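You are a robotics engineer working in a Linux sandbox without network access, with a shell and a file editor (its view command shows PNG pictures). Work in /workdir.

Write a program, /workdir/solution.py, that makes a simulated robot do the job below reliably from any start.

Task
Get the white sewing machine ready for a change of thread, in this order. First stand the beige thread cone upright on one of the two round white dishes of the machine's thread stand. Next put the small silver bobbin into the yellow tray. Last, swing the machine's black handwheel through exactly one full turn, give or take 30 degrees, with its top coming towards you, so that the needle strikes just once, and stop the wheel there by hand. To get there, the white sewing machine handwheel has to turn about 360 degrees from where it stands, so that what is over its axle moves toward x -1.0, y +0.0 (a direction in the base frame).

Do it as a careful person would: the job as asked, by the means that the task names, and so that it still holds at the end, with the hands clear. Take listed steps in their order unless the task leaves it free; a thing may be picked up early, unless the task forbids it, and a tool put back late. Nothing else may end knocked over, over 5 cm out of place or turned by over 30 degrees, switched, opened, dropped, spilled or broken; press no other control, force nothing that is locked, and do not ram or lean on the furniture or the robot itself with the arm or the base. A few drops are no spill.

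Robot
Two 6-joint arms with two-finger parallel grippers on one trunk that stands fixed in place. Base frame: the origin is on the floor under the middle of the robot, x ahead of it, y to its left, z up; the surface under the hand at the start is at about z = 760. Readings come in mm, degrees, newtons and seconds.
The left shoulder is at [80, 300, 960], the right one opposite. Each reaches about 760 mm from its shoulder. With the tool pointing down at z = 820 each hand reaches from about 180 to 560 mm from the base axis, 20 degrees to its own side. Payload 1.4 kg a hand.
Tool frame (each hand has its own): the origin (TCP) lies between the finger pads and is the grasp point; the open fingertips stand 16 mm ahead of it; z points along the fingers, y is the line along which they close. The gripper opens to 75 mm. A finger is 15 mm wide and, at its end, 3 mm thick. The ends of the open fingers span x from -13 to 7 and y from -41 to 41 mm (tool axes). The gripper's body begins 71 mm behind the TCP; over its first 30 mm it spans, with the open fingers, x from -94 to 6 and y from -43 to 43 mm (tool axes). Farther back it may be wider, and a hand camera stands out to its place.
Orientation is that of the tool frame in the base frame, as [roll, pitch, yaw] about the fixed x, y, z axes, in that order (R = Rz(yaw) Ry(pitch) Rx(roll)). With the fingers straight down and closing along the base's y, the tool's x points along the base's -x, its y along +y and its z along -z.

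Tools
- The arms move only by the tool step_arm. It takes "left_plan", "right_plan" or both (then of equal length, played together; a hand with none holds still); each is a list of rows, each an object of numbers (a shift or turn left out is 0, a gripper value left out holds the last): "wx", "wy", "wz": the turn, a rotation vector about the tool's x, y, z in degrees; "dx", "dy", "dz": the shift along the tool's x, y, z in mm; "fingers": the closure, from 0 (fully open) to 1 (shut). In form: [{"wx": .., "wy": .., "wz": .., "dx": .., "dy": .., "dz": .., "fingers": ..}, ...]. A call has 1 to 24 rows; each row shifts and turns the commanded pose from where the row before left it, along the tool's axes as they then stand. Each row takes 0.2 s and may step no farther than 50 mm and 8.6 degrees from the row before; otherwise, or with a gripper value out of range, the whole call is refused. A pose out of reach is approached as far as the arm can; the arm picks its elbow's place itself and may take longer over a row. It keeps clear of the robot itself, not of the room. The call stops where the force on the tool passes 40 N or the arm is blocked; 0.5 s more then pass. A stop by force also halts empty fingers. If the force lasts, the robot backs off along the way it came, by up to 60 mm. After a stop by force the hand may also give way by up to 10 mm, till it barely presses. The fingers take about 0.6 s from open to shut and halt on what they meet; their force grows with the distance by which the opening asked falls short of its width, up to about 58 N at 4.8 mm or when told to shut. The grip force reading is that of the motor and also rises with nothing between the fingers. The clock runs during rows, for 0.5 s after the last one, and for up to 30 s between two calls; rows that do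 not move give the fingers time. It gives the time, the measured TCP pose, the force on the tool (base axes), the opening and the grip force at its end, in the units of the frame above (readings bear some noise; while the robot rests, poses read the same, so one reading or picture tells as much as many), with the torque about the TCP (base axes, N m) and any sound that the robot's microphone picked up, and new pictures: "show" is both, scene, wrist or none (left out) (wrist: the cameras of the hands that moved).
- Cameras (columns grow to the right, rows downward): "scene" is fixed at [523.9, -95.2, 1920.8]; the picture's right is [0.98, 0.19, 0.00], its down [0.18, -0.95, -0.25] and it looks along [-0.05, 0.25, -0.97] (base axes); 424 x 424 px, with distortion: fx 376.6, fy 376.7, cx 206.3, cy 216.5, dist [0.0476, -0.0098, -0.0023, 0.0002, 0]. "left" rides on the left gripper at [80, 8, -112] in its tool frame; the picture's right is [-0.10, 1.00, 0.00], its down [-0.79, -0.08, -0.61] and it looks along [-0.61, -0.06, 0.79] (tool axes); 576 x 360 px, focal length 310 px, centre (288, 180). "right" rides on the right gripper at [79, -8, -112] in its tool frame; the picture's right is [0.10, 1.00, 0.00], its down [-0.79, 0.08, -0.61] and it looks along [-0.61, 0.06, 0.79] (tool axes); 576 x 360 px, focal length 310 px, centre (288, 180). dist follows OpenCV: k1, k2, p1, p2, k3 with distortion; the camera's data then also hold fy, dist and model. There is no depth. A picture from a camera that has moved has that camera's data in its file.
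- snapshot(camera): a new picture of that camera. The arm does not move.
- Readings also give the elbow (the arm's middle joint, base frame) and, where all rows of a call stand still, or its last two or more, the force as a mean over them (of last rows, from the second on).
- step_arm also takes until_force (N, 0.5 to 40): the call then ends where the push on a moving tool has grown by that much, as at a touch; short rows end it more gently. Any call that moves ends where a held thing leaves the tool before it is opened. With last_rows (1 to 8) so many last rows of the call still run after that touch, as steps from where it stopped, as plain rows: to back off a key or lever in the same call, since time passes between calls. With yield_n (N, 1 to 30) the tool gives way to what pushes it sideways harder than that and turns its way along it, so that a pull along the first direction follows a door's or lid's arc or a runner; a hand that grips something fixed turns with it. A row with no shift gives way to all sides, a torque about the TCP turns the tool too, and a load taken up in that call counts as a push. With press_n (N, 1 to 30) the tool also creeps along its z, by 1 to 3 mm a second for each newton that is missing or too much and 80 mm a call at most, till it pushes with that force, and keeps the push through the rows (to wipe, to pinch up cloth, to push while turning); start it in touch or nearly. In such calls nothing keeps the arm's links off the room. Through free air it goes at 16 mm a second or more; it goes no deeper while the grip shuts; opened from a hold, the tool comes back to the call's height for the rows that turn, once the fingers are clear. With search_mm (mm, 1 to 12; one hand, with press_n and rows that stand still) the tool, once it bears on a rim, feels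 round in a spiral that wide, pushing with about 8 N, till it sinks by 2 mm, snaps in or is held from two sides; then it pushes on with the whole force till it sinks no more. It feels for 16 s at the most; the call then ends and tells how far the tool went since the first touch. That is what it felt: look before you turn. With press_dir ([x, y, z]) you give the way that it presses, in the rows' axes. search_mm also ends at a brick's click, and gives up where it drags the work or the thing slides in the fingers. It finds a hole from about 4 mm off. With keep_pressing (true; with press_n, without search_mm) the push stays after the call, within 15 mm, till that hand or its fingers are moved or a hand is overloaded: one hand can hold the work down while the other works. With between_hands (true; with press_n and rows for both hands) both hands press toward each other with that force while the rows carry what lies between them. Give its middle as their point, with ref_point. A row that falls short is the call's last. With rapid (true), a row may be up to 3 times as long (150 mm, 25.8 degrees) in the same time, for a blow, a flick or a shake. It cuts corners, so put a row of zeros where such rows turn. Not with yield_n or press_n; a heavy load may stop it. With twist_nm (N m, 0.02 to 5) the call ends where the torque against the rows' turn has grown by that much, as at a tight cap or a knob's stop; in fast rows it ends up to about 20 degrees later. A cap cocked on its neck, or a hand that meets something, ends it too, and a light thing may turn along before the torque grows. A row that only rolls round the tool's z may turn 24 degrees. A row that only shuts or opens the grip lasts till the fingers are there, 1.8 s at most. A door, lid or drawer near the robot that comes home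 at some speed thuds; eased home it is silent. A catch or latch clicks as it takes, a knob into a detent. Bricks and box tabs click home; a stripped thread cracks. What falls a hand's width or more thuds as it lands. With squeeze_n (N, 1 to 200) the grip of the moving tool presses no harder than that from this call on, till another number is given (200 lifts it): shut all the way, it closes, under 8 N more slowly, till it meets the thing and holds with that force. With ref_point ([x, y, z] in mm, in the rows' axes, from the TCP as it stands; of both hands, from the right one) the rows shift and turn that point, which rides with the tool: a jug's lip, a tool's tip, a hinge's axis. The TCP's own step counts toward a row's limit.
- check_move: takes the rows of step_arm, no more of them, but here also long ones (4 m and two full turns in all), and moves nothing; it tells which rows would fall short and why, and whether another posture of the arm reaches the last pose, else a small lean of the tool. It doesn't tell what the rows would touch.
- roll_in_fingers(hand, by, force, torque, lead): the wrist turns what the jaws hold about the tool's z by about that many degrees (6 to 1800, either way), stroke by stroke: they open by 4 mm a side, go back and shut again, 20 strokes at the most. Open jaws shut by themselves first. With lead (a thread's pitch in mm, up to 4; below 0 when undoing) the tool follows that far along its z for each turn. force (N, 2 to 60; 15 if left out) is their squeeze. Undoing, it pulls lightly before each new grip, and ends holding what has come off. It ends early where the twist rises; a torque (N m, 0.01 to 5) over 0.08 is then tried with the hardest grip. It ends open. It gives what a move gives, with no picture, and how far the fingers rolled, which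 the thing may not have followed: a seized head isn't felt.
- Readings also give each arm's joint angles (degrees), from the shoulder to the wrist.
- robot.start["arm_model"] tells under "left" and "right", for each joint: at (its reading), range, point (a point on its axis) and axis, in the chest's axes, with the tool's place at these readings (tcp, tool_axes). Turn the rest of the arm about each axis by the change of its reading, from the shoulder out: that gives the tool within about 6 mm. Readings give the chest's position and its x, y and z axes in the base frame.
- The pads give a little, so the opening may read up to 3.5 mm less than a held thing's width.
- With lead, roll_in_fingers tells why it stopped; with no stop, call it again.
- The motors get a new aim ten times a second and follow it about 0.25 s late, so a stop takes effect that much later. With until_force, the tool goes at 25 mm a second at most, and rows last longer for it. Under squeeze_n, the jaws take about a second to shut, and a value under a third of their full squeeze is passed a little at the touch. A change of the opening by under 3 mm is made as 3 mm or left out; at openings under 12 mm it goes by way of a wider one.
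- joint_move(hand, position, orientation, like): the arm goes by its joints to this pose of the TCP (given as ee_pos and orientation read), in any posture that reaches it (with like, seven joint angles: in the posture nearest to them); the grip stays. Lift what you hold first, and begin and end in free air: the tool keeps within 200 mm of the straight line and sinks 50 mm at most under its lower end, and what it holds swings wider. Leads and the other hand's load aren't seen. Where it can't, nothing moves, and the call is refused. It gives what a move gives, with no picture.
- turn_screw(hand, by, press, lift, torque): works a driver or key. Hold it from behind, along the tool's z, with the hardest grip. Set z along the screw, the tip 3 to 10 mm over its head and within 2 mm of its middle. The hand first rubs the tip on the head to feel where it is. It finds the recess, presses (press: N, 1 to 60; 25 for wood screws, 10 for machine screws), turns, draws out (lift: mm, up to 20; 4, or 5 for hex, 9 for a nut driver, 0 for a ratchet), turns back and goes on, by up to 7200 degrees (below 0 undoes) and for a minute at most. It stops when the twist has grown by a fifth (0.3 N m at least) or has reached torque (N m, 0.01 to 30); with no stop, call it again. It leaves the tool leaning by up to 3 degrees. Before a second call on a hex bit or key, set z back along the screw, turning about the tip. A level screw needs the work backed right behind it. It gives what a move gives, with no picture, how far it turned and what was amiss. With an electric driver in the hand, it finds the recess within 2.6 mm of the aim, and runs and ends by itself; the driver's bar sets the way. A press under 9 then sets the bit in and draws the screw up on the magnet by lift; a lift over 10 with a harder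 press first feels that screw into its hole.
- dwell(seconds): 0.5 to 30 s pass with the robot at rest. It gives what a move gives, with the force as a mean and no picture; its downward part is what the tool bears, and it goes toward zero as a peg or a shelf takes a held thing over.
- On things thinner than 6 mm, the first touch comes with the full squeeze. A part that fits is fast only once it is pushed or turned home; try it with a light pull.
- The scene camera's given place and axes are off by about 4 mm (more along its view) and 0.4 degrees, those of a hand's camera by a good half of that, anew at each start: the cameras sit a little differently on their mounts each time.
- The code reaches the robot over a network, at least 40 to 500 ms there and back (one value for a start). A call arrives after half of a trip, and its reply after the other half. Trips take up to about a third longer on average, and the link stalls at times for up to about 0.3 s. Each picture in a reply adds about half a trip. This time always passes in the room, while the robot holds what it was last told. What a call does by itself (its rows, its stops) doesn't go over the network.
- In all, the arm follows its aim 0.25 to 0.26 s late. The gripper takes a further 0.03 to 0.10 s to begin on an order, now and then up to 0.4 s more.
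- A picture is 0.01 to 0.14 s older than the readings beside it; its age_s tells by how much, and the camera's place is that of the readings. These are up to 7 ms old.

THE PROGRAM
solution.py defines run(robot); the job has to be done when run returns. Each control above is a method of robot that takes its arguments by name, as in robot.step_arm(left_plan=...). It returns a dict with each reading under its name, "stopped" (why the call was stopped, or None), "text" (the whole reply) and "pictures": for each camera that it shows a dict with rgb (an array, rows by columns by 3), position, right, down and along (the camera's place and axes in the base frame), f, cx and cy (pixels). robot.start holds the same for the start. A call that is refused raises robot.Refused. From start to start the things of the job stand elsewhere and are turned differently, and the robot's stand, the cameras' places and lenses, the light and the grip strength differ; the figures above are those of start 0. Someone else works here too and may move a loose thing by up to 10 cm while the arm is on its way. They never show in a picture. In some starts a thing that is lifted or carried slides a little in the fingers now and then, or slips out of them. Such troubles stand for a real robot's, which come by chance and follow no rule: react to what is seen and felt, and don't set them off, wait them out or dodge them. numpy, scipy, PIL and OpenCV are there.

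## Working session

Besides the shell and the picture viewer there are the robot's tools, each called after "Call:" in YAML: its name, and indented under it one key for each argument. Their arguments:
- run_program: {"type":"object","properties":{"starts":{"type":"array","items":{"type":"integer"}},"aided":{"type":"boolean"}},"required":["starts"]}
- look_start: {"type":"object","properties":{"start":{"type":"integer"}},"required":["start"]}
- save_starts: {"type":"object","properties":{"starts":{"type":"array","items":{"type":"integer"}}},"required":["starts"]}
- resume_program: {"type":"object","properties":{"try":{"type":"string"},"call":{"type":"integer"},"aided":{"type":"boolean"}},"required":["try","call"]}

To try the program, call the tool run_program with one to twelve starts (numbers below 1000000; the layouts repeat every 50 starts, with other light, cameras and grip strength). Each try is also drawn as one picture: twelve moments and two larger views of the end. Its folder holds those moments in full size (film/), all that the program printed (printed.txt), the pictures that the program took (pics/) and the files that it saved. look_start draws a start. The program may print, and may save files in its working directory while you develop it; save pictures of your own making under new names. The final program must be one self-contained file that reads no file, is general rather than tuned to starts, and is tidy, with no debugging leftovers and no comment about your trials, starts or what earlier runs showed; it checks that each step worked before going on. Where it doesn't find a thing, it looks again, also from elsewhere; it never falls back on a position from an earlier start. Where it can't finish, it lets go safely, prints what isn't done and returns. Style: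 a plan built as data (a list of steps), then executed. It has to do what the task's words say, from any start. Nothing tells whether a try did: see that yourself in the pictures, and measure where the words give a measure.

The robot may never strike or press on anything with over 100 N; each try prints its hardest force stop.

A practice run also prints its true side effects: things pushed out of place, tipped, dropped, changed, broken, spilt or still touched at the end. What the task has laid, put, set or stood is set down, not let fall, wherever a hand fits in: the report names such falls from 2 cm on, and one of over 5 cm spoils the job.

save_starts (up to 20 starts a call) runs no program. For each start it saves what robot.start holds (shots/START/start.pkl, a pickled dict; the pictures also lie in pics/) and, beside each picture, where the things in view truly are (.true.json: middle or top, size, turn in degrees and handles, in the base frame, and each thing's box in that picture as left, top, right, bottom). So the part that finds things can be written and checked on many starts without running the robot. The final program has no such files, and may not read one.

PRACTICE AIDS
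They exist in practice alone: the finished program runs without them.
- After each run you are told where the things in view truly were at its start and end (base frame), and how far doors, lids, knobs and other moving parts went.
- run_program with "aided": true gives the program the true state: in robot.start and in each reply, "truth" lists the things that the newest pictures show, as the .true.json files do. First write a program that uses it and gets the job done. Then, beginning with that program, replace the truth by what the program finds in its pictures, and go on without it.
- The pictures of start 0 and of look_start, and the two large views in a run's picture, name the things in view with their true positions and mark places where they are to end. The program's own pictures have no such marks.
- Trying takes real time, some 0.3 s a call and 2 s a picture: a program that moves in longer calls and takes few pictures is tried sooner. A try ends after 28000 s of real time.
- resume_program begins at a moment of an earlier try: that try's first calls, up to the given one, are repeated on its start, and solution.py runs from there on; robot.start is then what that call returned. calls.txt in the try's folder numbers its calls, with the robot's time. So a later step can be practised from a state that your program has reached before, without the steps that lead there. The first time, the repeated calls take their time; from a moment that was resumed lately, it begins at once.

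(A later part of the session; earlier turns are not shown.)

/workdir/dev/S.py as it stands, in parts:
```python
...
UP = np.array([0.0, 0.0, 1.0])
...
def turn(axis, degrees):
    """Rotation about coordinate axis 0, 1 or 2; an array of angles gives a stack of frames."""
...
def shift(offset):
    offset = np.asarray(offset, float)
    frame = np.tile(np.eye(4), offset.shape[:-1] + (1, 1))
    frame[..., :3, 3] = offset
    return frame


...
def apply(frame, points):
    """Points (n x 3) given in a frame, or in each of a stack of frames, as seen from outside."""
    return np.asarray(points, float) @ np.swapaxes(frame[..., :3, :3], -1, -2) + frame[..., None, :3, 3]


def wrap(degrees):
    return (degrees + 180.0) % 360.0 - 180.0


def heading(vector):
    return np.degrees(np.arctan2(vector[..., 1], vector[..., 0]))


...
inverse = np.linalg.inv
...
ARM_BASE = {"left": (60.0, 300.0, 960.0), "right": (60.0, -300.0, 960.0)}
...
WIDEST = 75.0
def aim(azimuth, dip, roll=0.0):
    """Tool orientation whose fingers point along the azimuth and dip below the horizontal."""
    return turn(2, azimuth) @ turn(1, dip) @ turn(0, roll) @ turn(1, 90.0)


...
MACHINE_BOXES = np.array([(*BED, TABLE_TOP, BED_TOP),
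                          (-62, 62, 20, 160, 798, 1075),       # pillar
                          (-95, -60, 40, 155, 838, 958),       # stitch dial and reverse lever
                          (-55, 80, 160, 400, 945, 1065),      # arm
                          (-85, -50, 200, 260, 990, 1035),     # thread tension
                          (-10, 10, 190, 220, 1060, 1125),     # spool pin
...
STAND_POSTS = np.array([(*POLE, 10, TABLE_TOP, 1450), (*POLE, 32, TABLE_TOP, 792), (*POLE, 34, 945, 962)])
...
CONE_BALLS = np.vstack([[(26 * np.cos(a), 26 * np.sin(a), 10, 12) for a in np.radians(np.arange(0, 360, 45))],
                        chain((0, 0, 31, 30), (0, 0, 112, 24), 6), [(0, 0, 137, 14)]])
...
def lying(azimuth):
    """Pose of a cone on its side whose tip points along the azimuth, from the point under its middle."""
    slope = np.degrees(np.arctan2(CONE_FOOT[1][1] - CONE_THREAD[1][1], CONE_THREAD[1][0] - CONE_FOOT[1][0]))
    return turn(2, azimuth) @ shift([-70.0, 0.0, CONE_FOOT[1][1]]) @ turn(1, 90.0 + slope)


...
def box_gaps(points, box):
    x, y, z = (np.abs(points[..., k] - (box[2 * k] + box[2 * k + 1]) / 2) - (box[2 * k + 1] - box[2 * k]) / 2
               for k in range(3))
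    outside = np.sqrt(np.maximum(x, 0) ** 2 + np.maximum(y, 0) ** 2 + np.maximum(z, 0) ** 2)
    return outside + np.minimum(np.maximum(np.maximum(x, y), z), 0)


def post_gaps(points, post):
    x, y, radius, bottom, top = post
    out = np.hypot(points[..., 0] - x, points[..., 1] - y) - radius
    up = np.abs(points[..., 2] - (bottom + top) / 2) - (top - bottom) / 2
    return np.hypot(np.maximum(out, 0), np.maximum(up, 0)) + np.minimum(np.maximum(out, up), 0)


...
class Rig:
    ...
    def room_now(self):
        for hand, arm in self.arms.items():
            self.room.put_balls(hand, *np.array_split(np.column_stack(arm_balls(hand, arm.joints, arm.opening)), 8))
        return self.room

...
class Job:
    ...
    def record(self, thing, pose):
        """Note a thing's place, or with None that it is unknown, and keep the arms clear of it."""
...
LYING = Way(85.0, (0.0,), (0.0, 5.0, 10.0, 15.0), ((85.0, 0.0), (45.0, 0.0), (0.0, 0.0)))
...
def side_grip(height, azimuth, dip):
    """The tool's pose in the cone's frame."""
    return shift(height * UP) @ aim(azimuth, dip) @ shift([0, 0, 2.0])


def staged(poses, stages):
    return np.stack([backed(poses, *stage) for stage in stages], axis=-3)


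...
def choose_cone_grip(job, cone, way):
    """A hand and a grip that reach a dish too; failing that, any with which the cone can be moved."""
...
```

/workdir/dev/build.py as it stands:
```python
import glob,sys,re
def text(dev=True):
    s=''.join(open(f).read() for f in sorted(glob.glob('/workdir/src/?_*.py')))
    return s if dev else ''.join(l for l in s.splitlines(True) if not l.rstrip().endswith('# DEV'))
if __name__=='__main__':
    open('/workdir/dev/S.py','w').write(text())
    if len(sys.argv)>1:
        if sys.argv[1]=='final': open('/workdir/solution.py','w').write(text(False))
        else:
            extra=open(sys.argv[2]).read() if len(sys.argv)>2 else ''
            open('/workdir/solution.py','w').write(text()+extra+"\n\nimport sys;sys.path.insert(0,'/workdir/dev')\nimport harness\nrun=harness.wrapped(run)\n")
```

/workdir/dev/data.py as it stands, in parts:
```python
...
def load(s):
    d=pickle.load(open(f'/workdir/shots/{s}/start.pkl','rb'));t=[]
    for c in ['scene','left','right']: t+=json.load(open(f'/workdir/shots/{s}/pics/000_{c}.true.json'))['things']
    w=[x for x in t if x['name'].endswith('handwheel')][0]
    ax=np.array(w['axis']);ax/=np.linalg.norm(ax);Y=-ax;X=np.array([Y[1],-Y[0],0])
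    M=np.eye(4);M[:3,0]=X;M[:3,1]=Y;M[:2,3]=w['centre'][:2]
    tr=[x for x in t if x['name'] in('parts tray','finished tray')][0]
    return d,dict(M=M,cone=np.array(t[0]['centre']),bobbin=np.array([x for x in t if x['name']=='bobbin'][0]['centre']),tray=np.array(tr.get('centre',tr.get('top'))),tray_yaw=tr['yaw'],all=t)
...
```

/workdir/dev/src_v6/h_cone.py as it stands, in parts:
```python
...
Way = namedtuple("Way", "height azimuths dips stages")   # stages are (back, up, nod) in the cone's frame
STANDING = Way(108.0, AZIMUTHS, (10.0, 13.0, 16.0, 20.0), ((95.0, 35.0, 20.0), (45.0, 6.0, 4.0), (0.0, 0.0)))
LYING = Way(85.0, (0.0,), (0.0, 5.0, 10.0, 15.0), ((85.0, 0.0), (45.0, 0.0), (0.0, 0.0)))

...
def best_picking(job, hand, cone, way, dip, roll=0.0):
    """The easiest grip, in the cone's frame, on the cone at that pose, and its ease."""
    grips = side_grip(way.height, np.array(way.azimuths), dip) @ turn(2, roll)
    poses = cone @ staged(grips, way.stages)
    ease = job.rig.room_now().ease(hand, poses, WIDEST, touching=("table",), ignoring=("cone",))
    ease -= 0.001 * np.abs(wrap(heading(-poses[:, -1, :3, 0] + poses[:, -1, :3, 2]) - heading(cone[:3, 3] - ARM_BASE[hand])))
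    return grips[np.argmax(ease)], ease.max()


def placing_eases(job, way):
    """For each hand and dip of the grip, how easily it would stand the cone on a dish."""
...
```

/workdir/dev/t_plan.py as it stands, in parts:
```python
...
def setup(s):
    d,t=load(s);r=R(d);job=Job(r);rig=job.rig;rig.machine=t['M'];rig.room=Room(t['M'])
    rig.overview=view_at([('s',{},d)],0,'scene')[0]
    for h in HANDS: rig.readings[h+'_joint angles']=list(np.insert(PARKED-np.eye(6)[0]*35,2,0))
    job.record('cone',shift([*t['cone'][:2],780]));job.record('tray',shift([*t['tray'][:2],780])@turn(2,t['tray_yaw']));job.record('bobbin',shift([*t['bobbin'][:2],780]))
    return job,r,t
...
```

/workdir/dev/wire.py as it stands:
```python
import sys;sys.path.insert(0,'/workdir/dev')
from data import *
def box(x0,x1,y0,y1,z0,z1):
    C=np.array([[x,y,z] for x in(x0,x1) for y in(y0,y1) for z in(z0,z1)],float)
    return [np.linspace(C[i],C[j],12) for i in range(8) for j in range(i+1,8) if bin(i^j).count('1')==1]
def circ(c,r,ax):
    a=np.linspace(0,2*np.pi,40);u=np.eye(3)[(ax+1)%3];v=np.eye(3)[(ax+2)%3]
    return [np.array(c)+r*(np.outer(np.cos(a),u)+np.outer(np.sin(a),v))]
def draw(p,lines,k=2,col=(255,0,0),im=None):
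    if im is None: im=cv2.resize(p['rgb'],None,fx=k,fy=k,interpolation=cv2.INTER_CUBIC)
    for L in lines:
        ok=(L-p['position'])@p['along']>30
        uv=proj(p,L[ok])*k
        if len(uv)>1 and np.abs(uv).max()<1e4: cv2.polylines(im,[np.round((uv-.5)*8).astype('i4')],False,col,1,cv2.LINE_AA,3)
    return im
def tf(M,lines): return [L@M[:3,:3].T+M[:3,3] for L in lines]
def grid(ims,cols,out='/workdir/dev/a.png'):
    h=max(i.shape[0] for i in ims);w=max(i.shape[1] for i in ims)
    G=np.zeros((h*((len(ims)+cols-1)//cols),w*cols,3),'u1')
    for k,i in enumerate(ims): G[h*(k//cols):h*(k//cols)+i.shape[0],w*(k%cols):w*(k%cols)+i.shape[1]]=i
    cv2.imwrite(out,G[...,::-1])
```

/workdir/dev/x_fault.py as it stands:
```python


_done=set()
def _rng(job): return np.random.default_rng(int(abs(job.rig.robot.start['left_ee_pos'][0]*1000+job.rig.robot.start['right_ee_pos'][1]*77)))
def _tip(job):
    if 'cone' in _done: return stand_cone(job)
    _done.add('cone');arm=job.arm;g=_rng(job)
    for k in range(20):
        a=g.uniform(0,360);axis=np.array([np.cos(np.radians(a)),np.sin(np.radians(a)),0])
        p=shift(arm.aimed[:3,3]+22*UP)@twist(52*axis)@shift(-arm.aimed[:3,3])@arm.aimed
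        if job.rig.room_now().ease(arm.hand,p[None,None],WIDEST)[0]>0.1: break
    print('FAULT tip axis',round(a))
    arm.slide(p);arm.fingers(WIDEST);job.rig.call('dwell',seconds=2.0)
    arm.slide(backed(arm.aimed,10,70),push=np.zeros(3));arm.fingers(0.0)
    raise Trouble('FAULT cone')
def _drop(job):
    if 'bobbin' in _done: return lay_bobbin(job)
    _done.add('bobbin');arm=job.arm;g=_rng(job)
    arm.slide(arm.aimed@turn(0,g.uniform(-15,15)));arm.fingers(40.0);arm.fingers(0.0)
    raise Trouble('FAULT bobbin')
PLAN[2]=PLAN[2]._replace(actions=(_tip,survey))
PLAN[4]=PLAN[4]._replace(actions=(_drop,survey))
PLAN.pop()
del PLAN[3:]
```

Call:
resume_program:
  try: "045_start1217"
  call: 29

```text
start 1217: the program ran to its end; ended at 133 s after 48 calls; force stops 0; side effects: none; picture: runs/047_start1217/film.png
truly, at the start (base frame, mm): thread cone middle [618.0, 9.0, 853.0], turned 139.0 degrees; white sewing machine thread stand top [765.0, -120.0, 966.0], turned -90.0 degrees; bobbin middle [357.0, -157.0, 785.0], turned 175.0 degrees; finished tray top [353.0, 72.0, 783.0], turned 88.0 degrees; white sewing machine handwheel middle [535.0, 51.0, 1005.0], turned to -0.0 degrees (shut 0.0, open 360.0); thread cone middle [380.0, -370.0, 845.0], turned 177.0 degrees; seam tape roll middle [550.0, -380.0, 766.0], turned 90.0 degrees; oil can middle [500.0, -500.0, 853.0], turned 130.0 degrees; white sewing machine reverse lever middle [457.0, 148.0, 855.0], turned to 0.0 degrees (shut 0.0, open 30.0); thread cone middle [700.0, -400.0, 833.0], turned 27.0 degrees; white sewing machine bobbin cover middle [535.0, 353.0, 799.0], slid to 0.0 (shut 0.0, open 70.0); parts tray middle [353.0, 72.0, 789.0], turned 88.0 degrees; cross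 screwdriver middle [720.0, -315.0, 772.0], turned -180.0 degrees; thread cone middle [680.0, -520.0, 833.0], turned -179.0 degrees; notepad middle [420.0, -640.0, 764.0], turned 100.0 degrees; thread cone middle [870.0, -400.0, 845.0], turned -143.0 degrees
truly, at the end (base frame, mm): thread cone middle [745.0, -204.0, 1039.0], turned 92.0 degrees; white sewing machine thread stand top [765.0, -120.0, 966.0], turned -90.0 degrees; bobbin middle [357.0, -157.0, 785.0], turned 175.0 degrees; finished tray top [353.0, 72.0, 783.0], turned 88.0 degrees; white sewing machine handwheel middle [535.0, 51.0, 1005.0], turned to -0.0 degrees (shut 0.0, open 360.0); thread cone middle [380.0, -370.0, 845.0], turned 177.0 degrees; white sewing machine stitch dial middle [465.0, 135.0, 930.0], turned to 90.0 degrees (shut 0.0, open 180.0); white sewing machine reverse lever middle [457.0, 148.0, 855.0], turned to 0.0 degrees (shut 0.0, open 30.0); oil can middle [500.0, -500.0, 853.0], turned 130.0 degrees; white sewing machine bobbin cover middle [535.0, 353.0, 799.0], slid to 0.0 (shut 0.0, open 70.0); white sewing machine presser foot middle [543.0, 460.0, 831.0], slid to -0.0 (shut 0.0, open 18.0); parts tray middle [353.0, 72.0, 789.0], turned 88.0 degrees; seam tape roll middle [550.0, -380.0, 766.0], turned 90.0 degrees; notepad middle [420.0, -640.0, 764.0], turned 100.0 degrees
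truly, parts that move: white sewing machine handwheel turns from 0 (shut) to 360 (open) degrees: -0 at the start, -0 to -0 on the way, -0 at the end; white sewing machine reverse lever turns from 0 (shut) to 30 (open) degrees: 0 at the start, 0 to 0 on the way, 0 at the end; white sewing machine bobbin cover slides from 0 (shut) to 70 (open) mm: 0 at the start, 0 to 0 on the way, 0 at the end; white sewing machine stitch dial turns from 0 (shut) to 180 (open) degrees: 90 at the start, 90 to 90 on the way, 90 at the end; white sewing machine presser foot slides from 0 (shut) to 18 (open) mm: -0 at the start, -0 to -0 on the way, -0 at the end
opening 34.8 [610.1  18.2 952.1] 12.564763597073519
after back off None [[  1.    0.    0.  599.5]
 [ -0.    1.   -0.    8.7]
 [ -0.    0.    1.  780. ]
 [  0.    0.    0.    1. ]]
['pick up the bobbin', 'lay the bobbin in the tray', 'turn the handwheel once']
```

```bash
cd /workdir && grep -n "def lying" -A14 src/d_find.py && cat > dev/t_lie.py <<'EOF'
from t_plan import *
import S,sys
def side_grip2(height, azimuth, dip):
    return shift(height * UP) @ aim(azimuth, dip) @ shift([0, 0, 2.0])
def best_picking2(job, hand, cone, way, dip, roll=0.0):
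    az=np.array(way.azimuths)
    grips = side_grip(way.height, az, dip) @ turn(2, roll)
    pen=0
    if way.height==85.0:
        grips=grips@shift(np.outer(np.abs(az)/3,(0,0,-1)));pen=0.003*np.abs(az)
    poses = cone @ staged(grips, way.stages)
    ease = job.rig.room_now().ease(hand, poses, WIDEST, touching=("table",), ignoring=("cone",))-pen
    ease -= 0.001 * np.abs(wrap(heading(-poses[:, -1, :3, 0] + poses[:, -1, :3, 2]) - heading(cone[:3, 3] - ARM_BASE[hand])))
    return grips[np.argmax(ease)], ease.max()
old=S.best_picking
def one(s):
    job,r,t=setup(s);out=[]
    for a in range(0,360,45):
        d=np.array([np.cos(np.radians(a)),np.sin(np.radians(a)),0])
        cone=shift(np.array([*t['cone'][:2],780])+45*d)@lying(np.array([a]))[0]
        pts=apply(inverse(t['M']),apply(cone,CONE_BALLS[:,:3]))
        if min((box_gaps(pts,b)-CONE_BALLS[:,3]).min() for b in MACHINE_BOXES)<0 or min((post_gaps(pts,b)-CONE_BALLS[:,3]).min() for b in STAND_POSTS)<0: continue
        job.record('cone',cone);row=[]
        for new in (0,1):
            S.best_picking=best_picking2 if new else old
            S.LYING=LYING._replace(azimuths=(0.,12.,-12.,24.,-24.)) if new else LYING
            r.n.clear()
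            try: S.choose_cone_grip(job,cone,S.LYING);row.append(len(r.n))
            except Trouble: row.append(0)
        out.append(row)
    return out
if __name__=='__main__':
    res=np.array(sum(Pool(2).map(one,range(50)),[]))
    for k in (0,1): print(k,len(res),np.bincount(res[:,k]))
EOF
cd dev && time python t_lie.py
```

```text
72:def lying(azimuth):
73-    """Pose of a cone on its side whose tip points along the azimuth, from the point under its middle."""
74-    slope = np.degrees(np.arctan2(CONE_FOOT[1][1] - CONE_THREAD[1][1], CONE_THREAD[1][0] - CONE_FOOT[1][0]))
75-    return turn(2, azimuth) @ shift([-70.0, 0.0, CONE_FOOT[1][1]]) @ turn(1, 90.0 + slope)
76-
77-
78-def cone_likeness(view, poses):
79-    """How well, from 0 to 1, the colours of the picture fit the cone at each pose."""
80-    feet, axes = poses[:, :3, 3], poses[:, :3, 2]
81-    sideways = np.cross(axes, feet + 70 * axes - view.eye)
82-    sideways /= np.maximum(length(sideways)[:, None], 1e-6)
83-
84-    def mean(channel, spots, unseen):
85-        heights, offsets = np.array(spots, float).T
86-        points = feet[:, None] + heights[:, None] * axes[:, None] + offsets[:, None] * sideways[:, None]
0 342 [174  38 130]
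1 342 [ 74  97 171]
real	0m57.146s
user	1m40.940s
sys	0m1.733s
```

```bash
cd /workdir && python - <<'EOF'
p='src/h_cone.py';s=open(p).read()
s=s.replace("LYING = Way(85.0, (0.0,), (0.0, 5.0,","LYING = Way(85.0, (0.0, -12.0, 12.0, -24.0, 24.0), (0.0, 5.0,")
old='''    """The easiest grip, in the cone's frame, on the cone at that pose, and its ease."""
    grips = side_grip(way.height, np.array(way.azimuths), dip) @ turn(2, roll)
    poses = cone @ staged(grips, way.stages)
    ease = job.rig.room_now().ease(hand, poses, WIDEST, touching=("table",), ignoring=("cone",))
'''
new='''    """The easiest grip, in the cone's frame, on the cone at that pose, and its ease.

    A hand that leans over a lying cone grips it less deeply, to keep its lower finger off the table.
    """
    slants = np.abs(way.azimuths) * (way is LYING)
    grips = side_grip(way.height, np.array(way.azimuths), dip) @ turn(2, roll) @ shift(np.outer(slants / 3, -UP))
    poses = cone @ staged(grips, way.stages)
    ease = job.rig.room_now().ease(hand, poses, WIDEST, touching=("table",), ignoring=("cone",)) - 0.003 * slants
'''
assert old in s
open(p,'w').write(s.replace(old,new))
EOF
python dev/build.py dev
```

```text
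(no output)
```

Call:
resume_program:
  try: "045_start1217"
  call: 39

```text
start 1217: the program ran to its end; ended at 389 s after 215 calls; force stops 1, the hardest at 40 N; side effects: none; picture: runs/048_start1217/film.png
truly, at the start (base frame, mm): thread cone middle [618.0, 9.0, 853.0], turned 139.0 degrees; white sewing machine thread stand top [765.0, -120.0, 966.0], turned -90.0 degrees; bobbin middle [357.0, -157.0, 785.0], turned 175.0 degrees; finished tray top [353.0, 72.0, 783.0], turned 88.0 degrees; white sewing machine handwheel middle [535.0, 51.0, 1005.0], turned to -0.0 degrees (shut 0.0, open 360.0); thread cone middle [380.0, -370.0, 845.0], turned 177.0 degrees; seam tape roll middle [550.0, -380.0, 766.0], turned 90.0 degrees; oil can middle [500.0, -500.0, 853.0], turned 130.0 degrees; white sewing machine reverse lever middle [457.0, 148.0, 855.0], turned to 0.0 degrees (shut 0.0, open 30.0); thread cone middle [700.0, -400.0, 833.0], turned 27.0 degrees; white sewing machine bobbin cover middle [535.0, 353.0, 799.0], slid to 0.0 (shut 0.0, open 70.0); parts tray middle [353.0, 72.0, 789.0], turned 88.0 degrees; cross screwdriver middle [720.0, -315.0, 772.0], turned -180.0 degrees; thread cone middle [680.0, -520.0, 833.0], turned -179.0 degrees; notepad middle [420.0, -640.0, 764.0], turned 100.0 degrees; thread cone middle [870.0, -400.0, 845.0], turned -143.0 degrees
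truly, at the end (base frame, mm): thread cone middle [779.0, -195.0, 1039.0], turned -111.0 degrees; white sewing machine thread stand top [765.0, -120.0, 966.0], turned -90.0 degrees; bobbin middle [369.0, 78.0, 789.0], turned -165.0 degrees; finished tray top [353.0, 72.0, 783.0], turned 88.0 degrees; white sewing machine handwheel middle [535.0, 51.0, 1005.0], turned to 355.8 degrees (shut 0.0, open 360.0); thread cone middle [380.0, -370.0, 845.0], turned 177.0 degrees; white sewing machine stitch dial middle [465.0, 135.0, 930.0], turned to 90.0 degrees (shut 0.0, open 180.0); white sewing machine reverse lever middle [457.0, 148.0, 855.0], turned to 0.0 degrees (shut 0.0, open 30.0); oil can middle [500.0, -500.0, 853.0], turned 130.0 degrees; white sewing machine bobbin cover middle [535.0, 353.0, 799.0], slid to 0.0 (shut 0.0, open 70.0); white sewing machine presser foot middle [543.0, 460.0, 831.0], slid to -0.0 (shut 0.0, open 18.0); parts tray middle [353.0, 72.0, 789.0], turned 88.0 degrees; seam tape roll middle [550.0, -380.0, 766.0], turned 90.0 degrees; notepad middle [420.0, -640.0, 764.0], turned 100.0 degrees
truly, parts that move: white sewing machine handwheel turns from 0 (shut) to 360 (open) degrees: -0 at the start, -0 to 355.9 on the way, 355.8 at the end; white sewing machine reverse lever turns from 0 (shut) to 30 (open) degrees: 0 at the start, 0 to 0 on the way, 0 at the end; white sewing machine bobbin cover slides from 0 (shut) to 70 (open) mm: 0 at the start, 0 to 0 on the way, 0 at the end; white sewing machine stitch dial turns from 0 (shut) to 180 (open) degrees: 90 at the start, 90 to 90 on the way, 90 at the end; white sewing machine presser foot slides from 0 (shut) to 18 (open) mm: -0 at the start, -0 to -0 on the way, -0 at the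 end; white sewing machine table power switch turns from 0 (shut) to 90 (open) degrees: 0 at the start, 0 to 0 on the way, 0 at the end
pick up the thread cone: stopped in row 22 (right hand): the force on the tool passed its limit at 40 N (the readings are from after the stop); the commanded pose is now the measured one
pick up the bobbin: the bobbin is not where it seemed to be
Done.
```

View /workdir/runs/048_start1217/film.png

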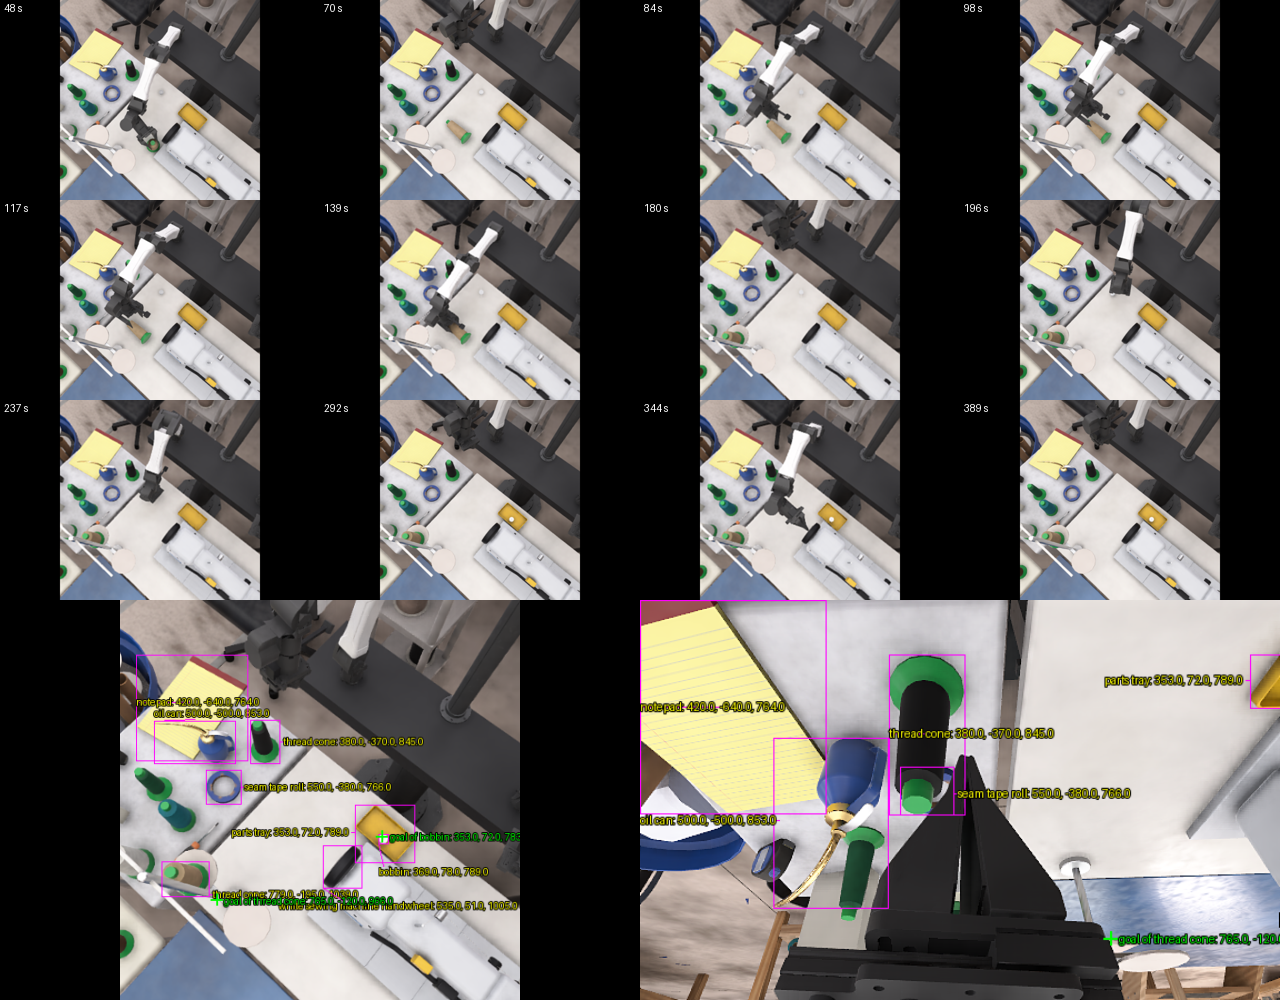

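```bash
cd /workdir && cat dev/logs.py && cd dev && python - <<'EOF'
from logs import *
import pickle
np.set_printoptions(precision=1,suppress=True,linewidth=170)
log,notes=pickle.load(open('/workdir/runs/048_start1217/log.pkl','rb'))
for i,(n,kw,r) in enumerate(log[:70]):
    print(i,n,kw.get('camera',''),len(kw.get('right_plan',[])) or '',len(kw.get('left_plan',[])) or '',r.get('time'),r.get('right_ee_pos'),r.get('right_ft_force'),r.get('right_opening'),r.get('stopped') and 'STOP')
    for k,tag,d in notes:
        if k==i: print('     #',tag,{a:(b[:3,3] if getattr(b,'shape',None)==(4,4) else b) for a,b in d.items() if a not in('fixes','M')})
EOF
```

```text
import sys,glob,pickle;sys.path[:0]=['/workdir/dev']
from wire import *
import S
from S import *
np.set_printoptions(precision=1,suppress=True,linewidth=170)
def logs(*runs):
    for n in runs:
        for f in sorted(glob.glob(f'/workdir/runs/{n:03d}_*/log.pkl')): yield (f.split('/')[-2],*pickle.load(open(f,'rb')))
def tool(r,h):
    ro,pi,ya=r[h+'_orientation'];return shift(r[h+'_ee_pos'])@turn(2,ya)@turn(1,pi)@turn(0,ro)
def joints(r,h): return np.array(r[h+'_joint angles'])[[0,1,3,4,5,6]]
def view_at(log,i,cam,fix=None):
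    while cam not in (log[i][2].get('pictures') or {}): i-=1
    r={}
    for k in range(i+1): r.update(log[k][2])
    v=View(log[i][2]['pictures'][cam])
    if fix is not None: v.pose=v.pose@fix
    for h in HANDS:
        if h==cam: v.covered|=v.shape_mask([apply(tool(r,h),x) for x in gripper_shapes(r[h+'_opening'])],8)
        elif cam=='scene': v.covered|=v.ball_mask(*arm_balls(h,joints(r,h),r[h+'_opening']))
    return v,r
def overlay(v,items,k=1,col=(255,0,0)):
    im=cv2.resize(v.rgb.astype('u1'),None,fx=k,fy=k,interpolation=cv2.INTER_CUBIC)
    for parts,pose in items:
        if pose is None: continue
        for x,y in (v.project(apply(pose,silhouette(v,parts,pose)[0]))+.5)*k-.5:
            if 0<=x<im.shape[1]-1 and 0<=y<im.shape[0]-1: im[int(round(y)),int(round(x))]=col
    return im
def truth(r,name): return [x for x in r.get('truth',[]) if x['name']==name]
def show(v):
    if v is None or isinstance(v,(str,bool,np.bool_)): return str(v)
    if np.shape(v)==(4,4): v=v[:3,3]
    v=np.asarray(v,float)
    return ('%.2f'%v if abs(v)<2 else '%.1f'%v) if v.ndim==0 else '['+' '.join(show(x) for x in v)+']'
def story(log,notes,only=None):
    for i,tag,kw in notes:
        if only and not any(tag.startswith(o) for o in only): continue
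        print(i,'%.0fs'%log[i][2].get('time',-1),tag,*[f'{k}={show(v)}' for k,v in kw.items() if k not in('hand','fixes','M')])
if __name__=='__main__':
    for name,log,notes in logs(*[int(a) for a in sys.argv[1:] if a.isdigit()]):
        print('==',name);story(log,notes,[a for a in sys.argv[1:] if not a.isdigit()])
0 start    70.1 [260.6, -334.5, 1036.8] [2.0, -0.8, 2.3] 0.0 None
1 snapshot scene   None None None None None
     # bobbin leads {'hand': None, 'scores': [np.float64(0.7040891051292419), np.float64(0.3257247805595398), np.float64(0.30828458070755005), np.float64(0.3081638216972351), np.float64(0.29604819416999817)], 'best': array([ 341.4, -155.5,  780. ])}
     # stock {'hand': None, 'cone': array([601.5, -35.3, 817. ]), 'tray': array([337.8,  75. , 780.9]), 'bobbin': array([ 341.4, -155.5,  780. ])}
2 step_arm  1  76.2 [261.2, -335.1, 1031.4] [2.6, 0.6, 3.1] 0.0 None
3 snapshot scene   None None None None None
     # bobbin leads {'hand': None, 'scores': [np.float64(0.6906670331954956), np.float64(0.32482272386550903), np.float64(0.3205335736274719), np.float64(0.3135427236557007), np.float64(0.30504339933395386)], 'best': array([ 341.2, -155.6,  780. ])}
     # stock {'hand': None, 'cone': array([601.1, -39.5, 817. ]), 'tray': array([337.8,  75. , 780.9]), 'bobbin': array([ 341.2, -155.6,  780. ])}
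     # cone grip {'hand': None, 'best': np.float64(1.0222503787124304), 'which': 'right', 'up': np.float64(-0.12107444434401876)}
4 step_arm  24  84.2 [583.1, -135.0, 898.1] [-11.2, -1.6, -3.1] 0.0 None
5 step_arm  1  85.4 [584.1, -134.7, 899.2] [0.1, -0.1, 0.0] 74.4 None
6 snapshot scene   None None None None None
7 step_arm  1  86.5 [584.1, -134.6, 898.9] [-5.1, -0.2, -0.4] 74.4 None
8 step_arm  2  87.5 [583.0, -134.9, 891.6] [-5.5, -1.1, 0.0] 74.4 None
9 snapshot right   None None None None None
     # cone seen {'hand': 'right', 'leaning': 6.0, 'cone': array([601.1, -39.5, 817. ]), 'seen': array([629.7, -40.6, 829. ]), 'lean': array([ -1.5, -56.7])}
10 step_arm  24  93.0 [614.1, -131.6, 853.0] [0.3, 0.2, -4.5] 74.4 STOP
     # TROUBLE {'hand': 'right', 'name': 'pick up the thread cone', 'what': 'stopped in row 22 (right hand): the force on the tool passed its limit at 40 N (the readings are from after the stop); the commanded pose is now the measured one'}
11 step_arm  1  93.8 [622.0, -129.9, 871.9] [12.9, 2.0, 0.4] 74.4 None
12 step_arm  19  98.3 [589.3, -133.2, 907.7] [9.1, 2.1, -0.3] 74.4 None
13 snapshot scene   None None None None None
     # bobbin leads {'hand': 'right', 'scores': [np.float64(0.5636526346206665), np.float64(0.3284887671470642), np.float64(0.31930047273635864), np.float64(0.3132767975330353), np.float64(0.3112034797668457)], 'best': array([ 341. , -154.9,  780. ])}
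     # stock {'hand': 'right', 'cone': array([ 612.2, -188.3,  817. ]), 'tray': array([337.7,  75. , 781. ]), 'bobbin': array([ 341. , -154.9,  780. ])}
14 step_arm  24  106.1 [263.9, -330.7, 1027.4] [2.3, 0.9, 0.7] 74.4 None
15 step_arm  2  107.1 [258.1, -334.9, 1026.9] [-2.9, 1.7, -4.1] 74.4 None
16 snapshot scene   None None None None None
     # bobbin leads {'hand': 'right', 'scores': [np.float64(0.690994143486023), np.float64(0.32248586416244507), np.float64(0.32114171981811523), np.float64(0.3177196681499481), np.float64(0.31152305006980896)], 'best': array([ 341.4, -155.6,  780. ])}
     # stock {'hand': 'right', 'cone': array([601.1, -35.2, 817. ]), 'tray': array([337.8,  75. , 781. ]), 'bobbin': array([ 341.4, -155.6,  780. ])}
     # cone grip {'hand': 'right', 'best': np.float64(0.9937501486797066), 'which': 'right', 'up': np.float64(-0.12104811859020122)}
17 step_arm  24  114.9 [585.2, -125.1, 922.0] [-10.9, -2.0, -2.1] 74.4 None
18 step_arm  2  116.0 [588.9, -124.9, 919.4] [-6.5, -0.6, -1.8] 74.4 None
19 step_arm  1  116.8 [589.0, -124.9, 919.5] [-7.6, -0.7, -1.1] 74.4 None
20 snapshot scene   None None None None None
21 step_arm  1  117.9 [589.0, -125.0, 919.5] [-7.1, -1.0, -1.1] 74.4 None
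22 step_arm  5  119.5 [584.8, -131.1, 896.4] [-11.8, -2.3, -1.5] 74.4 None
23 step_arm  2  120.7 [584.1, -130.6, 892.3] [-13.4, -2.5, -1.6] 74.4 None
24 snapshot right   None None None None None
     # cone seen {'hand': 'right', 'leaning': 6.0, 'cone': array([601.1, -35.2, 817. ]), 'seen': array([628.4, -40.6, 828.4]), 'lean': array([ -1.4, -56.7])}
25 step_arm  12  124.0 [618.0, -132.3, 864.5] [-10.1, -0.3, -0.9] 74.4 None
26 step_arm  2  125.1 [612.1, -132.3, 846.0] [9.7, 1.3, 0.2] 74.4 None
27 step_arm  3  126.3 [618.3, -131.7, 864.0] [8.9, 2.0, -0.2] 74.4 None
28 snapshot right   None None None None None
     # cone seen {'hand': 'right', 'leaning': 4.0, 'cone': array([628.4, -40.6, 828.4]), 'seen': array([631.1, -40.2, 825.8]), 'lean': array([ -1.7, -56.8])}
29 step_arm  8  128.8 [633.6, -126.6, 831.9] [-5.7, -0.7, 1.0] 74.4 None
30 step_arm  3  130.0 [630.3, -124.8, 821.3] [-5.6, -0.9, 0.6] 74.4 None
31 step_arm  1  130.9 [628.2, -125.2, 811.0] [13.1, 1.0, 1.6] 74.4 None
32 step_arm  2  131.9 [626.7, -125.7, 810.9] [7.5, 0.2, 1.0] 74.4 None
33 step_arm  1  132.7 [626.3, -125.2, 813.7] [-8.6, -1.8, -2.1] 74.4 None
34 snapshot right   None None None None None
     # cone seen {'hand': 'right', 'leaning': 2.0, 'cone': array([631.1, -40.2, 825.8]), 'seen': array([627.8, -36.7, 824. ]), 'lean': array([ -1.5, -56.8])}
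35 step_arm  1  133.8 [623.2, -123.7, 812.5] [1.3, -0.7, -1.8] 74.4 None
36 step_arm  2  134.9 [628.2, -120.6, 824.5] [-15.3, -3.5, 0.6] 74.4 None
37 step_arm  2  136.1 [624.4, -121.4, 815.1] [0.3, 0.0, 0.4] 74.4 None
38 step_arm  1  137.6 [625.0, -121.0, 812.8] [7.4, 1.0, 1.8] 46.4 None
39 snapshot right   None None None None None
     # cone gripped {'hand': 'right', 'cone': array([627.8, -36.7, 824. ]), 'seen': array([630. , -36.9, 823.7]), 'opening': 46.4}
40 step_arm  3  139.2 [628.3, -120.9, 819.0] [-15.3, -3.0, -1.4] 46.4 None
41 step_arm  9  141.6 [618.2, -124.8, 863.8] [11.8, 3.0, -1.2] 46.2 None
42 step_arm  2  142.6 [618.8, -129.7, 871.2] [2.2, 0.3, -1.5] 46.2 None
43 snapshot right   None None None None None
     # cone held {'hand': 'right', 'cone': array([623.9, -45.6, 881.9]), 'seen': array([623.1, -45.8, 881. ]), 'opening': 46.2, 'foot': array([-0.5, -0.9,  0.6]), 'turn': array([ 1.2, -0.3,  0.2])}
     # placing {'hand': 'right', 'place': array([ 772.2, -189.5, 1056.6]), 'ease': np.float64(0.39527285063220535), 'tilt': array([-2.8, -1. ]), 'drift': array([24.1, 14.6,  6.2])}
44 step_arm  24  149.9 [631.3, -187.5, 1060.4] [-2.4, 0.1, -3.1] 46.2 None
45 step_arm  23  155.1 [755.6, -192.8, 1144.1] [-3.9, -0.8, -2.7] 46.2 None
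46 step_arm  8  157.3 [762.1, -190.8, 1111.6] [-14.3, -1.2, -5.7] 46.2 None
47 step_arm  1  158.2 [762.2, -191.3, 1110.8] [10.4, 0.6, 1.7] 46.2 None
48 step_arm  1  159.0 [762.1, -191.1, 1110.1] [4.3, 0.3, 0.7] 46.2 None
49 step_arm  1  159.8 [762.1, -191.1, 1110.0] [3.3, 0.1, 0.0] 46.2 None
50 snapshot right   None None None None None
     # cone held {'hand': 'right', 'cone': array([ 768.6, -188. , 1025.8]), 'seen': array([ 767.8, -187.5, 1026.1]), 'opening': 46.2, 'foot': array([-0.3,  0.7, -0.7]), 'turn': array([ 0. ,  0.7, -0.1])}
51 step_arm  4  161.6 [769.3, -189.4, 1088.6] [5.8, 0.7, 0.1] 46.2 None
52 step_arm  2  162.6 [773.7, -189.2, 1087.1] [13.2, 0.4, 2.8] 46.2 None
53 step_arm  2  163.6 [774.2, -189.5, 1086.3] [11.1, 1.4, 2.5] 46.2 None
54 step_arm  5  165.2 [769.8, -189.1, 1087.1] [8.5, 0.6, -1.0] 46.2 None
     # down {'hand': 'right', 'miss': array([-2.4,  0.4, 30.5]), 'opening': 46.2}
55 step_arm  1  166.5 [769.9, -189.7, 1086.9] [0.9, 0.4, -3.2] 46.9 None
56 step_arm  1  167.7 [769.2, -188.7, 1100.0] [8.0, 0.6, 2.0] 75.0 None
57 step_arm  24  173.2 [696.7, -209.6, 1135.9] [8.7, 1.4, 1.5] 75.0 None
58 step_arm  4  174.6 [691.6, -210.9, 1137.6] [6.1, 0.4, 0.3] 75.0 None
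59 snapshot right   None None None None None
     # cone left {'hand': 'right', 'cone': array([ 778.6, -184.8, 1003.5]), 'seen': array([ 773.5, -190.9, 1004.9]), 'lean': array([-3.6, -1.6])}
60 step_arm  21  179.7 [261.8, -334.1, 1031.4] [5.5, 0.2, 2.7] 75.0 None
61 snapshot scene   None None None None None
     # bobbin leads {'hand': 'right', 'scores': [np.float64(0.6960249543190002), np.float64(0.325972318649292), np.float64(0.32131099700927734), np.float64(0.3165636360645294), np.float64(0.31004488468170166)], 'best': array([ 341.2, -155.5,  780. ])}
     # stock {'hand': 'right', 'cone': array([ 766.5, -191.9,  966. ]), 'tray': array([337.8,  75. , 781. ]), 'bobbin': array([ 341.2, -155.5,  780. ])}
     # bobbin grip {'hand': 'right', 'best': np.float64(0.697196703034119), 'choice': 'right 30.0 80.0'}
62 step_arm  15  185.6 [337.1, -160.8, 871.3] [-2.9, -1.2, 0.0] 75.0 None
63 step_arm  1  186.7 [337.5, -161.0, 870.8] [-1.9, -2.1, -1.0] 55.9 None
64 step_arm  5  188.3 [330.4, -162.8, 868.9] [-2.7, -2.1, -2.0] 55.9 None
65 snapshot right   None None None None None
     # bobbin seen {'hand': 'right', 'guess': array([ 341.2, -155.5,  780. ]), 'seen': array([ 361.9, -145.6,  789.7]), 'scores': [np.float32(0.8315736)], 'reach': 45, 'doubt': 16}
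66 step_arm  7  190.8 [355.0, -151.5, 838.4] [-2.6, -1.1, -0.1] 55.9 None
67 step_arm  1  191.7 [355.3, -149.8, 835.1] [-3.7, -1.6, 0.0] 55.9 None
68 snapshot right   None None None None None
     # bobbin seen {'hand': 'right', 'guess': array([ 361.9, -145.6,  789.7]), 'seen': array([ 354.5, -146.2,  788.7]), 'scores': [np.float32(0.14599144)], 'reach': 18, 'doubt': 12}
     # TROUBLE {'hand': 'right', 'name': 'pick up the bobbin', 'what': 'the bobbin is not where it seemed to be'}
69 step_arm  5  193.7 [365.2, -147.3, 838.5] [2.0, 0.9, -1.7] 55.9 None
```

```bash
cd /workdir && python dev/build.py dev dev/x_fault.py
```

```text
(no output)
```

Call:
run_program:
  starts: [301,304,309,312,316,322,327,333,338,341,345,349]

```text
start 301: the program ran to its end; ended at 144 s after 82 calls; force stops 0; side effects: cone tipped; cone was dropped, not set down; thread cone was let fall 12 cm into its place; picture: runs/049_start301/film.png
truly, at the start (base frame, mm): thread cone middle [484.0, -125.0, 853.0], turned 68.0 degrees; white sewing machine thread stand top [715.0, -70.0, 966.0], turned -90.0 degrees; bobbin middle [336.0, 5.0, 785.0], turned 83.0 degrees; finished tray top [277.0, 237.0, 783.0], turned -113.0 degrees; white sewing machine handwheel middle [485.0, 101.0, 1005.0], turned to -0.0 degrees (shut 0.0, open 360.0); thread cone middle [330.0, -320.0, 845.0], turned 177.0 degrees; oil can middle [450.0, -450.0, 853.0], turned 130.0 degrees; seam tape roll middle [500.0, -330.0, 766.0], turned 90.0 degrees; parts tray middle [277.0, 237.0, 789.0], turned -113.0 degrees; white sewing machine bobbin cover middle [485.0, 403.0, 799.0], slid to 0.0 (shut 0.0, open 70.0); white sewing machine reverse lever middle [407.0, 198.0, 855.0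], turned to 0.0 degrees (shut 0.0, open 30.0); white sewing machine stitch dial middle [415.0, 185.0, 930.0], turned to 90.0 degrees (shut 0.0, open 180.0); white sewing machine foot lifter middle [446.0, 565.0, 912.0], turned to -0.0 degrees (shut 0.0, open 60.0); white sewing machine presser foot middle [493.0, 510.0, 831.0], slid to -0.0 (shut 0.0, open 18.0); thread cone middle [650.0, -350.0, 833.0], turned 27.0 degrees; thread cone middle [630.0, -470.0, 833.0], turned -179.0 degrees
truly, at the end (base frame, mm): thread cone middle [472.0, -333.0, 796.0], turned 12.0 degrees; white sewing machine thread stand top [715.0, -70.0, 966.0], turned -90.0 degrees; bobbin middle [336.0, 5.0, 785.0], turned 83.0 degrees; finished tray top [277.0, 237.0, 783.0], turned -113.0 degrees; white sewing machine handwheel middle [485.0, 101.0, 1005.0], turned to -0.0 degrees (shut 0.0, open 360.0); thread cone middle [330.0, -320.0, 845.0], turned 177.0 degrees; white sewing machine foot lifter middle [446.0, 565.0, 912.0], turned to -0.0 degrees (shut 0.0, open 60.0); oil can middle [449.0, -455.0, 853.0], turned 129.0 degrees; parts tray middle [277.0, 237.0, 789.0], turned -113.0 degrees; white sewing machine stitch dial middle [415.0, 185.0, 930.0], turned to 90.0 degrees (shut 0.0, open 180.0); white sewing machine reverse lever middle [407.0, 198.0, 855.0], turned to 0.0 degrees (shut 0.0, open 30.0); white sewing machine presser foot middle [493.0, 510.0, 831.0], slid to -0.0 (shut 0.0, open 18.0); white sewing machine bobbin cover middle [485.0, 403.0, 799.0], slid to 0.0 (shut 0.0, open 70.0); seam tape roll middle [500.0, -330.0, 766.0], turned 90.0 degrees; notepad middle [370.0, -590.0, 764.0], turned 100.0 degrees; thread cone middle [650.0, -350.0, 833.0], turned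 27.0 degrees
truly, parts that move: white sewing machine handwheel turns from 0 (shut) to 360 (open) degrees: -0 at the start, -0 to -0 on the way, -0 at the end; white sewing machine bobbin cover slides from 0 (shut) to 70 (open) mm: 0 at the start, 0 to 0 on the way, 0 at the end; white sewing machine reverse lever turns from 0 (shut) to 30 (open) degrees: 0 at the start, 0 to 0 on the way, 0 at the end; white sewing machine stitch dial turns from 0 (shut) to 180 (open) degrees: 90 at the start, 90 to 90 on the way, 90 at the end; white sewing machine foot lifter turns from 0 (shut) to 60 (open) degrees: -0 at the start, -0 to -0 on the way, -0 at the end; white sewing machine presser foot slides from 0 (shut) to 18 (open) mm: -0 at the start, -0 to -0 on the way, -0 at the end; white sewing machine table power switch turns from 0 (shut) to 90 (open) degrees: 0 at the start, 0 to 0 on the way, 0 at the end
FAULT tip axis 162
stand the cone on a dish: FAULT cone
pick up the thread cone: neither arm reaches the cone
pick up the thread cone: neither arm reaches the cone
pick up the thread cone: neither arm reaches the cone
pick up the thread cone: neither arm reaches the cone
pick up the thread cone: neither arm reaches the cone
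pick up the thread cone: neither arm reaches the cone
pick up the thread cone: neither arm reaches the cone
pick up the thread cone: neither arm reaches the cone
pick up the thread cone: neither arm reaches the cone
Not done: pick up the thread cone; stand the cone on a dish

start 304: the program ran to its end; ended at 142 s after 68 calls; force stops 0; side effects: none; picture: runs/049_start304/film.png
truly, at the start (base frame, mm): thread cone middle [587.0, -164.0, 853.0], turned 12.0 degrees; white sewing machine thread stand top [765.0, -120.0, 966.0], turned -90.0 degrees; bobbin middle [414.0, -47.0, 785.0], turned -147.0 degrees; finished tray top [329.0, 151.0, 783.0], turned -78.0 degrees; white sewing machine handwheel middle [535.0, 51.0, 1005.0], turned to -0.0 degrees (shut 0.0, open 360.0); thread cone middle [380.0, -370.0, 845.0], turned 177.0 degrees; seam tape roll middle [550.0, -380.0, 766.0], turned 90.0 degrees; parts tray middle [329.0, 151.0, 789.0], turned -78.0 degrees; oil can middle [500.0, -500.0, 853.0], turned 130.0 degrees; white sewing machine reverse lever middle [457.0, 148.0, 855.0], turned to 0.0 degrees (shut 0.0, open 30.0); thread cone middle [700.0, -400.0, 833.0], turned 27.0 degrees; white sewing machine stitch dial middle [465.0, 135.0, 930.0], turned to 90.0 degrees (shut 0.0, open 180.0); white sewing machine bobbin cover middle [535.0, 353.0, 799.0], slid to 0.0 (shut 0.0, open 70.0); cross screwdriver middle [720.0, -315.0, 772.0], turned -180.0 degrees; white sewing machine foot lifter middle [496.0, 515.0, 912.0], turned to -0.0 degrees (shut 0.0, open 60.0); thread cone middle [680.0, -520.0, 833.0], turned -179.0 degrees
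truly, at the end (base frame, mm): thread cone middle [770.0, -206.0, 1039.0], turned -15.0 degrees; white sewing machine thread stand top [765.0, -120.0, 966.0], turned -90.0 degrees; bobbin middle [414.0, -47.0, 785.0], turned -147.0 degrees; finished tray top [329.0, 151.0, 783.0], turned -78.0 degrees; white sewing machine handwheel middle [535.0, 51.0, 1005.0], turned to -0.0 degrees (shut 0.0, open 360.0); thread cone middle [380.0, -370.0, 845.0], turned 177.0 degrees; white sewing machine stitch dial middle [465.0, 135.0, 930.0], turned to 90.0 degrees (shut 0.0, open 180.0); white sewing machine foot lifter middle [496.0, 515.0, 912.0], turned to -0.0 degrees (shut 0.0, open 60.0); parts tray middle [329.0, 151.0, 789.0], turned -78.0 degrees; white sewing machine reverse lever middle [457.0, 148.0, 855.0], turned to 0.0 degrees (shut 0.0, open 30.0); oil can middle [500.0, -500.0, 853.0], turned 130.0 degrees; white sewing machine bobbin cover middle [535.0, 353.0, 799.0], slid to 0.0 (shut 0.0, open 70.0); seam tape roll middle [550.0, -380.0, 766.0], turned 90.0 degrees; notepad middle [420.0, -640.0, 764.0], turned 100.0 degrees
truly, parts that move: white sewing machine handwheel turns from 0 (shut) to 360 (open) degrees: -0 at the start, -0 to -0 on the way, -0 at the end; white sewing machine reverse lever turns from 0 (shut) to 30 (open) degrees: 0 at the start, 0 to 0 on the way, 0 at the end; white sewing machine stitch dial turns from 0 (shut) to 180 (open) degrees: 90 at the start, 90 to 90 on the way, 90 at the end; white sewing machine bobbin cover slides from 0 (shut) to 70 (open) mm: 0 at the start, 0 to 0 on the way, 0 at the end; white sewing machine foot lifter turns from 0 (shut) to 60 (open) degrees: -0 at the start, -0 to -0 on the way,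 -0 at the end
FAULT tip axis 35
stand the cone on a dish: FAULT cone
Done.

start 309: the program ran to its end; ended at 119 s after 70 calls; force stops 0; side effects: none; picture: runs/049_start309/film.png
truly, at the start (base frame, mm): thread cone middle [595.0, 8.0, 853.0], turned 39.0 degrees; white sewing machine thread stand top [765.0, -120.0, 966.0], turned -90.0 degrees; bobbin middle [333.0, -103.0, 785.0], turned 13.0 degrees; finished tray top [331.0, 97.0, 783.0], turned -69.0 degrees; white sewing machine handwheel middle [535.0, 51.0, 1005.0], turned to -0.0 degrees (shut 0.0, open 360.0); seam tape roll middle [550.0, -380.0, 766.0], turned 90.0 degrees; thread cone middle [380.0, -370.0, 845.0], turned 177.0 degrees; oil can middle [500.0, -500.0, 853.0], turned 130.0 degrees; white sewing machine reverse lever middle [457.0, 148.0, 855.0], turned to 0.0 degrees (shut 0.0, open 30.0); parts tray middle [331.0, 97.0, 789.0], turned -69.0 degrees; thread cone middle [700.0, -400.0, 833.0], turned 27.0 degrees; white sewing machine stitch dial middle [465.0, 135.0, 930.0], turned to 90.0 degrees (shut 0.0, open 180.0); white sewing machine bobbin cover middle [535.0, 353.0, 799.0], slid to 0.0 (shut 0.0, open 70.0); cross screwdriver middle [720.0, -315.0, 772.0], turned -180.0 degrees; thread cone middle [680.0, -520.0, 833.0], turned -179.0 degrees; white sewing machine foot lifter middle [496.0, 515.0, 912.0], turned to -0.0 degrees (shut 0.0, open 60.0)
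truly, at the end (base frame, mm): thread cone middle [772.0, -202.0, 1039.0], turned -5.0 degrees; white sewing machine thread stand top [765.0, -120.0, 966.0], turned -90.0 degrees; bobbin middle [333.0, -103.0, 785.0], turned 13.0 degrees; finished tray top [331.0, 97.0, 783.0], turned -69.0 degrees; white sewing machine handwheel middle [535.0, 51.0, 1005.0], turned to -0.0 degrees (shut 0.0, open 360.0); thread cone middle [380.0, -370.0, 845.0], turned 177.0 degrees; white sewing machine foot lifter middle [496.0, 515.0, 912.0], turned to -0.0 degrees (shut 0.0, open 60.0); oil can middle [500.0, -500.0, 853.0], turned 130.0 degrees; white sewing machine stitch dial middle [465.0, 135.0, 930.0], turned to 90.0 degrees (shut 0.0, open 180.0); white sewing machine bobbin cover middle [535.0, 353.0, 799.0], slid to 0.0 (shut 0.0, open 70.0); seam tape roll middle [550.0, -380.0, 766.0], turned 90.0 degrees; white sewing machine reverse lever middle [457.0, 148.0, 855.0], turned to 0.0 degrees (shut 0.0, open 30.0); parts tray middle [331.0, 97.0, 789.0], turned -69.0 degrees; notepad middle [420.0, -640.0, 764.0], turned 100.0 degrees
truly, parts that move: white sewing machine handwheel turns from 0 (shut) to 360 (open) degrees: -0 at the start, -0 to -0 on the way, -0 at the end; white sewing machine reverse lever turns from 0 (shut) to 30 (open) degrees: 0 at the start, 0 to 0 on the way, 0 at the end; white sewing machine stitch dial turns from 0 (shut) to 180 (open) degrees: 90 at the start, 90 to 90 on the way, 90 at the end; white sewing machine bobbin cover slides from 0 (shut) to 70 (open) mm: 0 at the start, 0 to 0 on the way, 0 at the end; white sewing machine foot lifter turns from 0 (shut) to 60 (open) degrees: -0 at the start, -0 to -0 on the way, -0 at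 the end; white sewing machine table power switch turns from 0 (shut) to 90 (open) degrees: 0 at the start, 0 to 0 on the way, 0 at the end
FAULT tip axis 281
stand the cone on a dish: stopped in row 22 (right hand): the held thing left the tool; the commanded pose is now the measured one
Done.

start 312: the program ran to its end; ended at 250 s after 133 calls; force stops 0; side effects: cone was dropped, not set down; thread cone was let fall 6 cm into its place; picture: runs/049_start312/film.png
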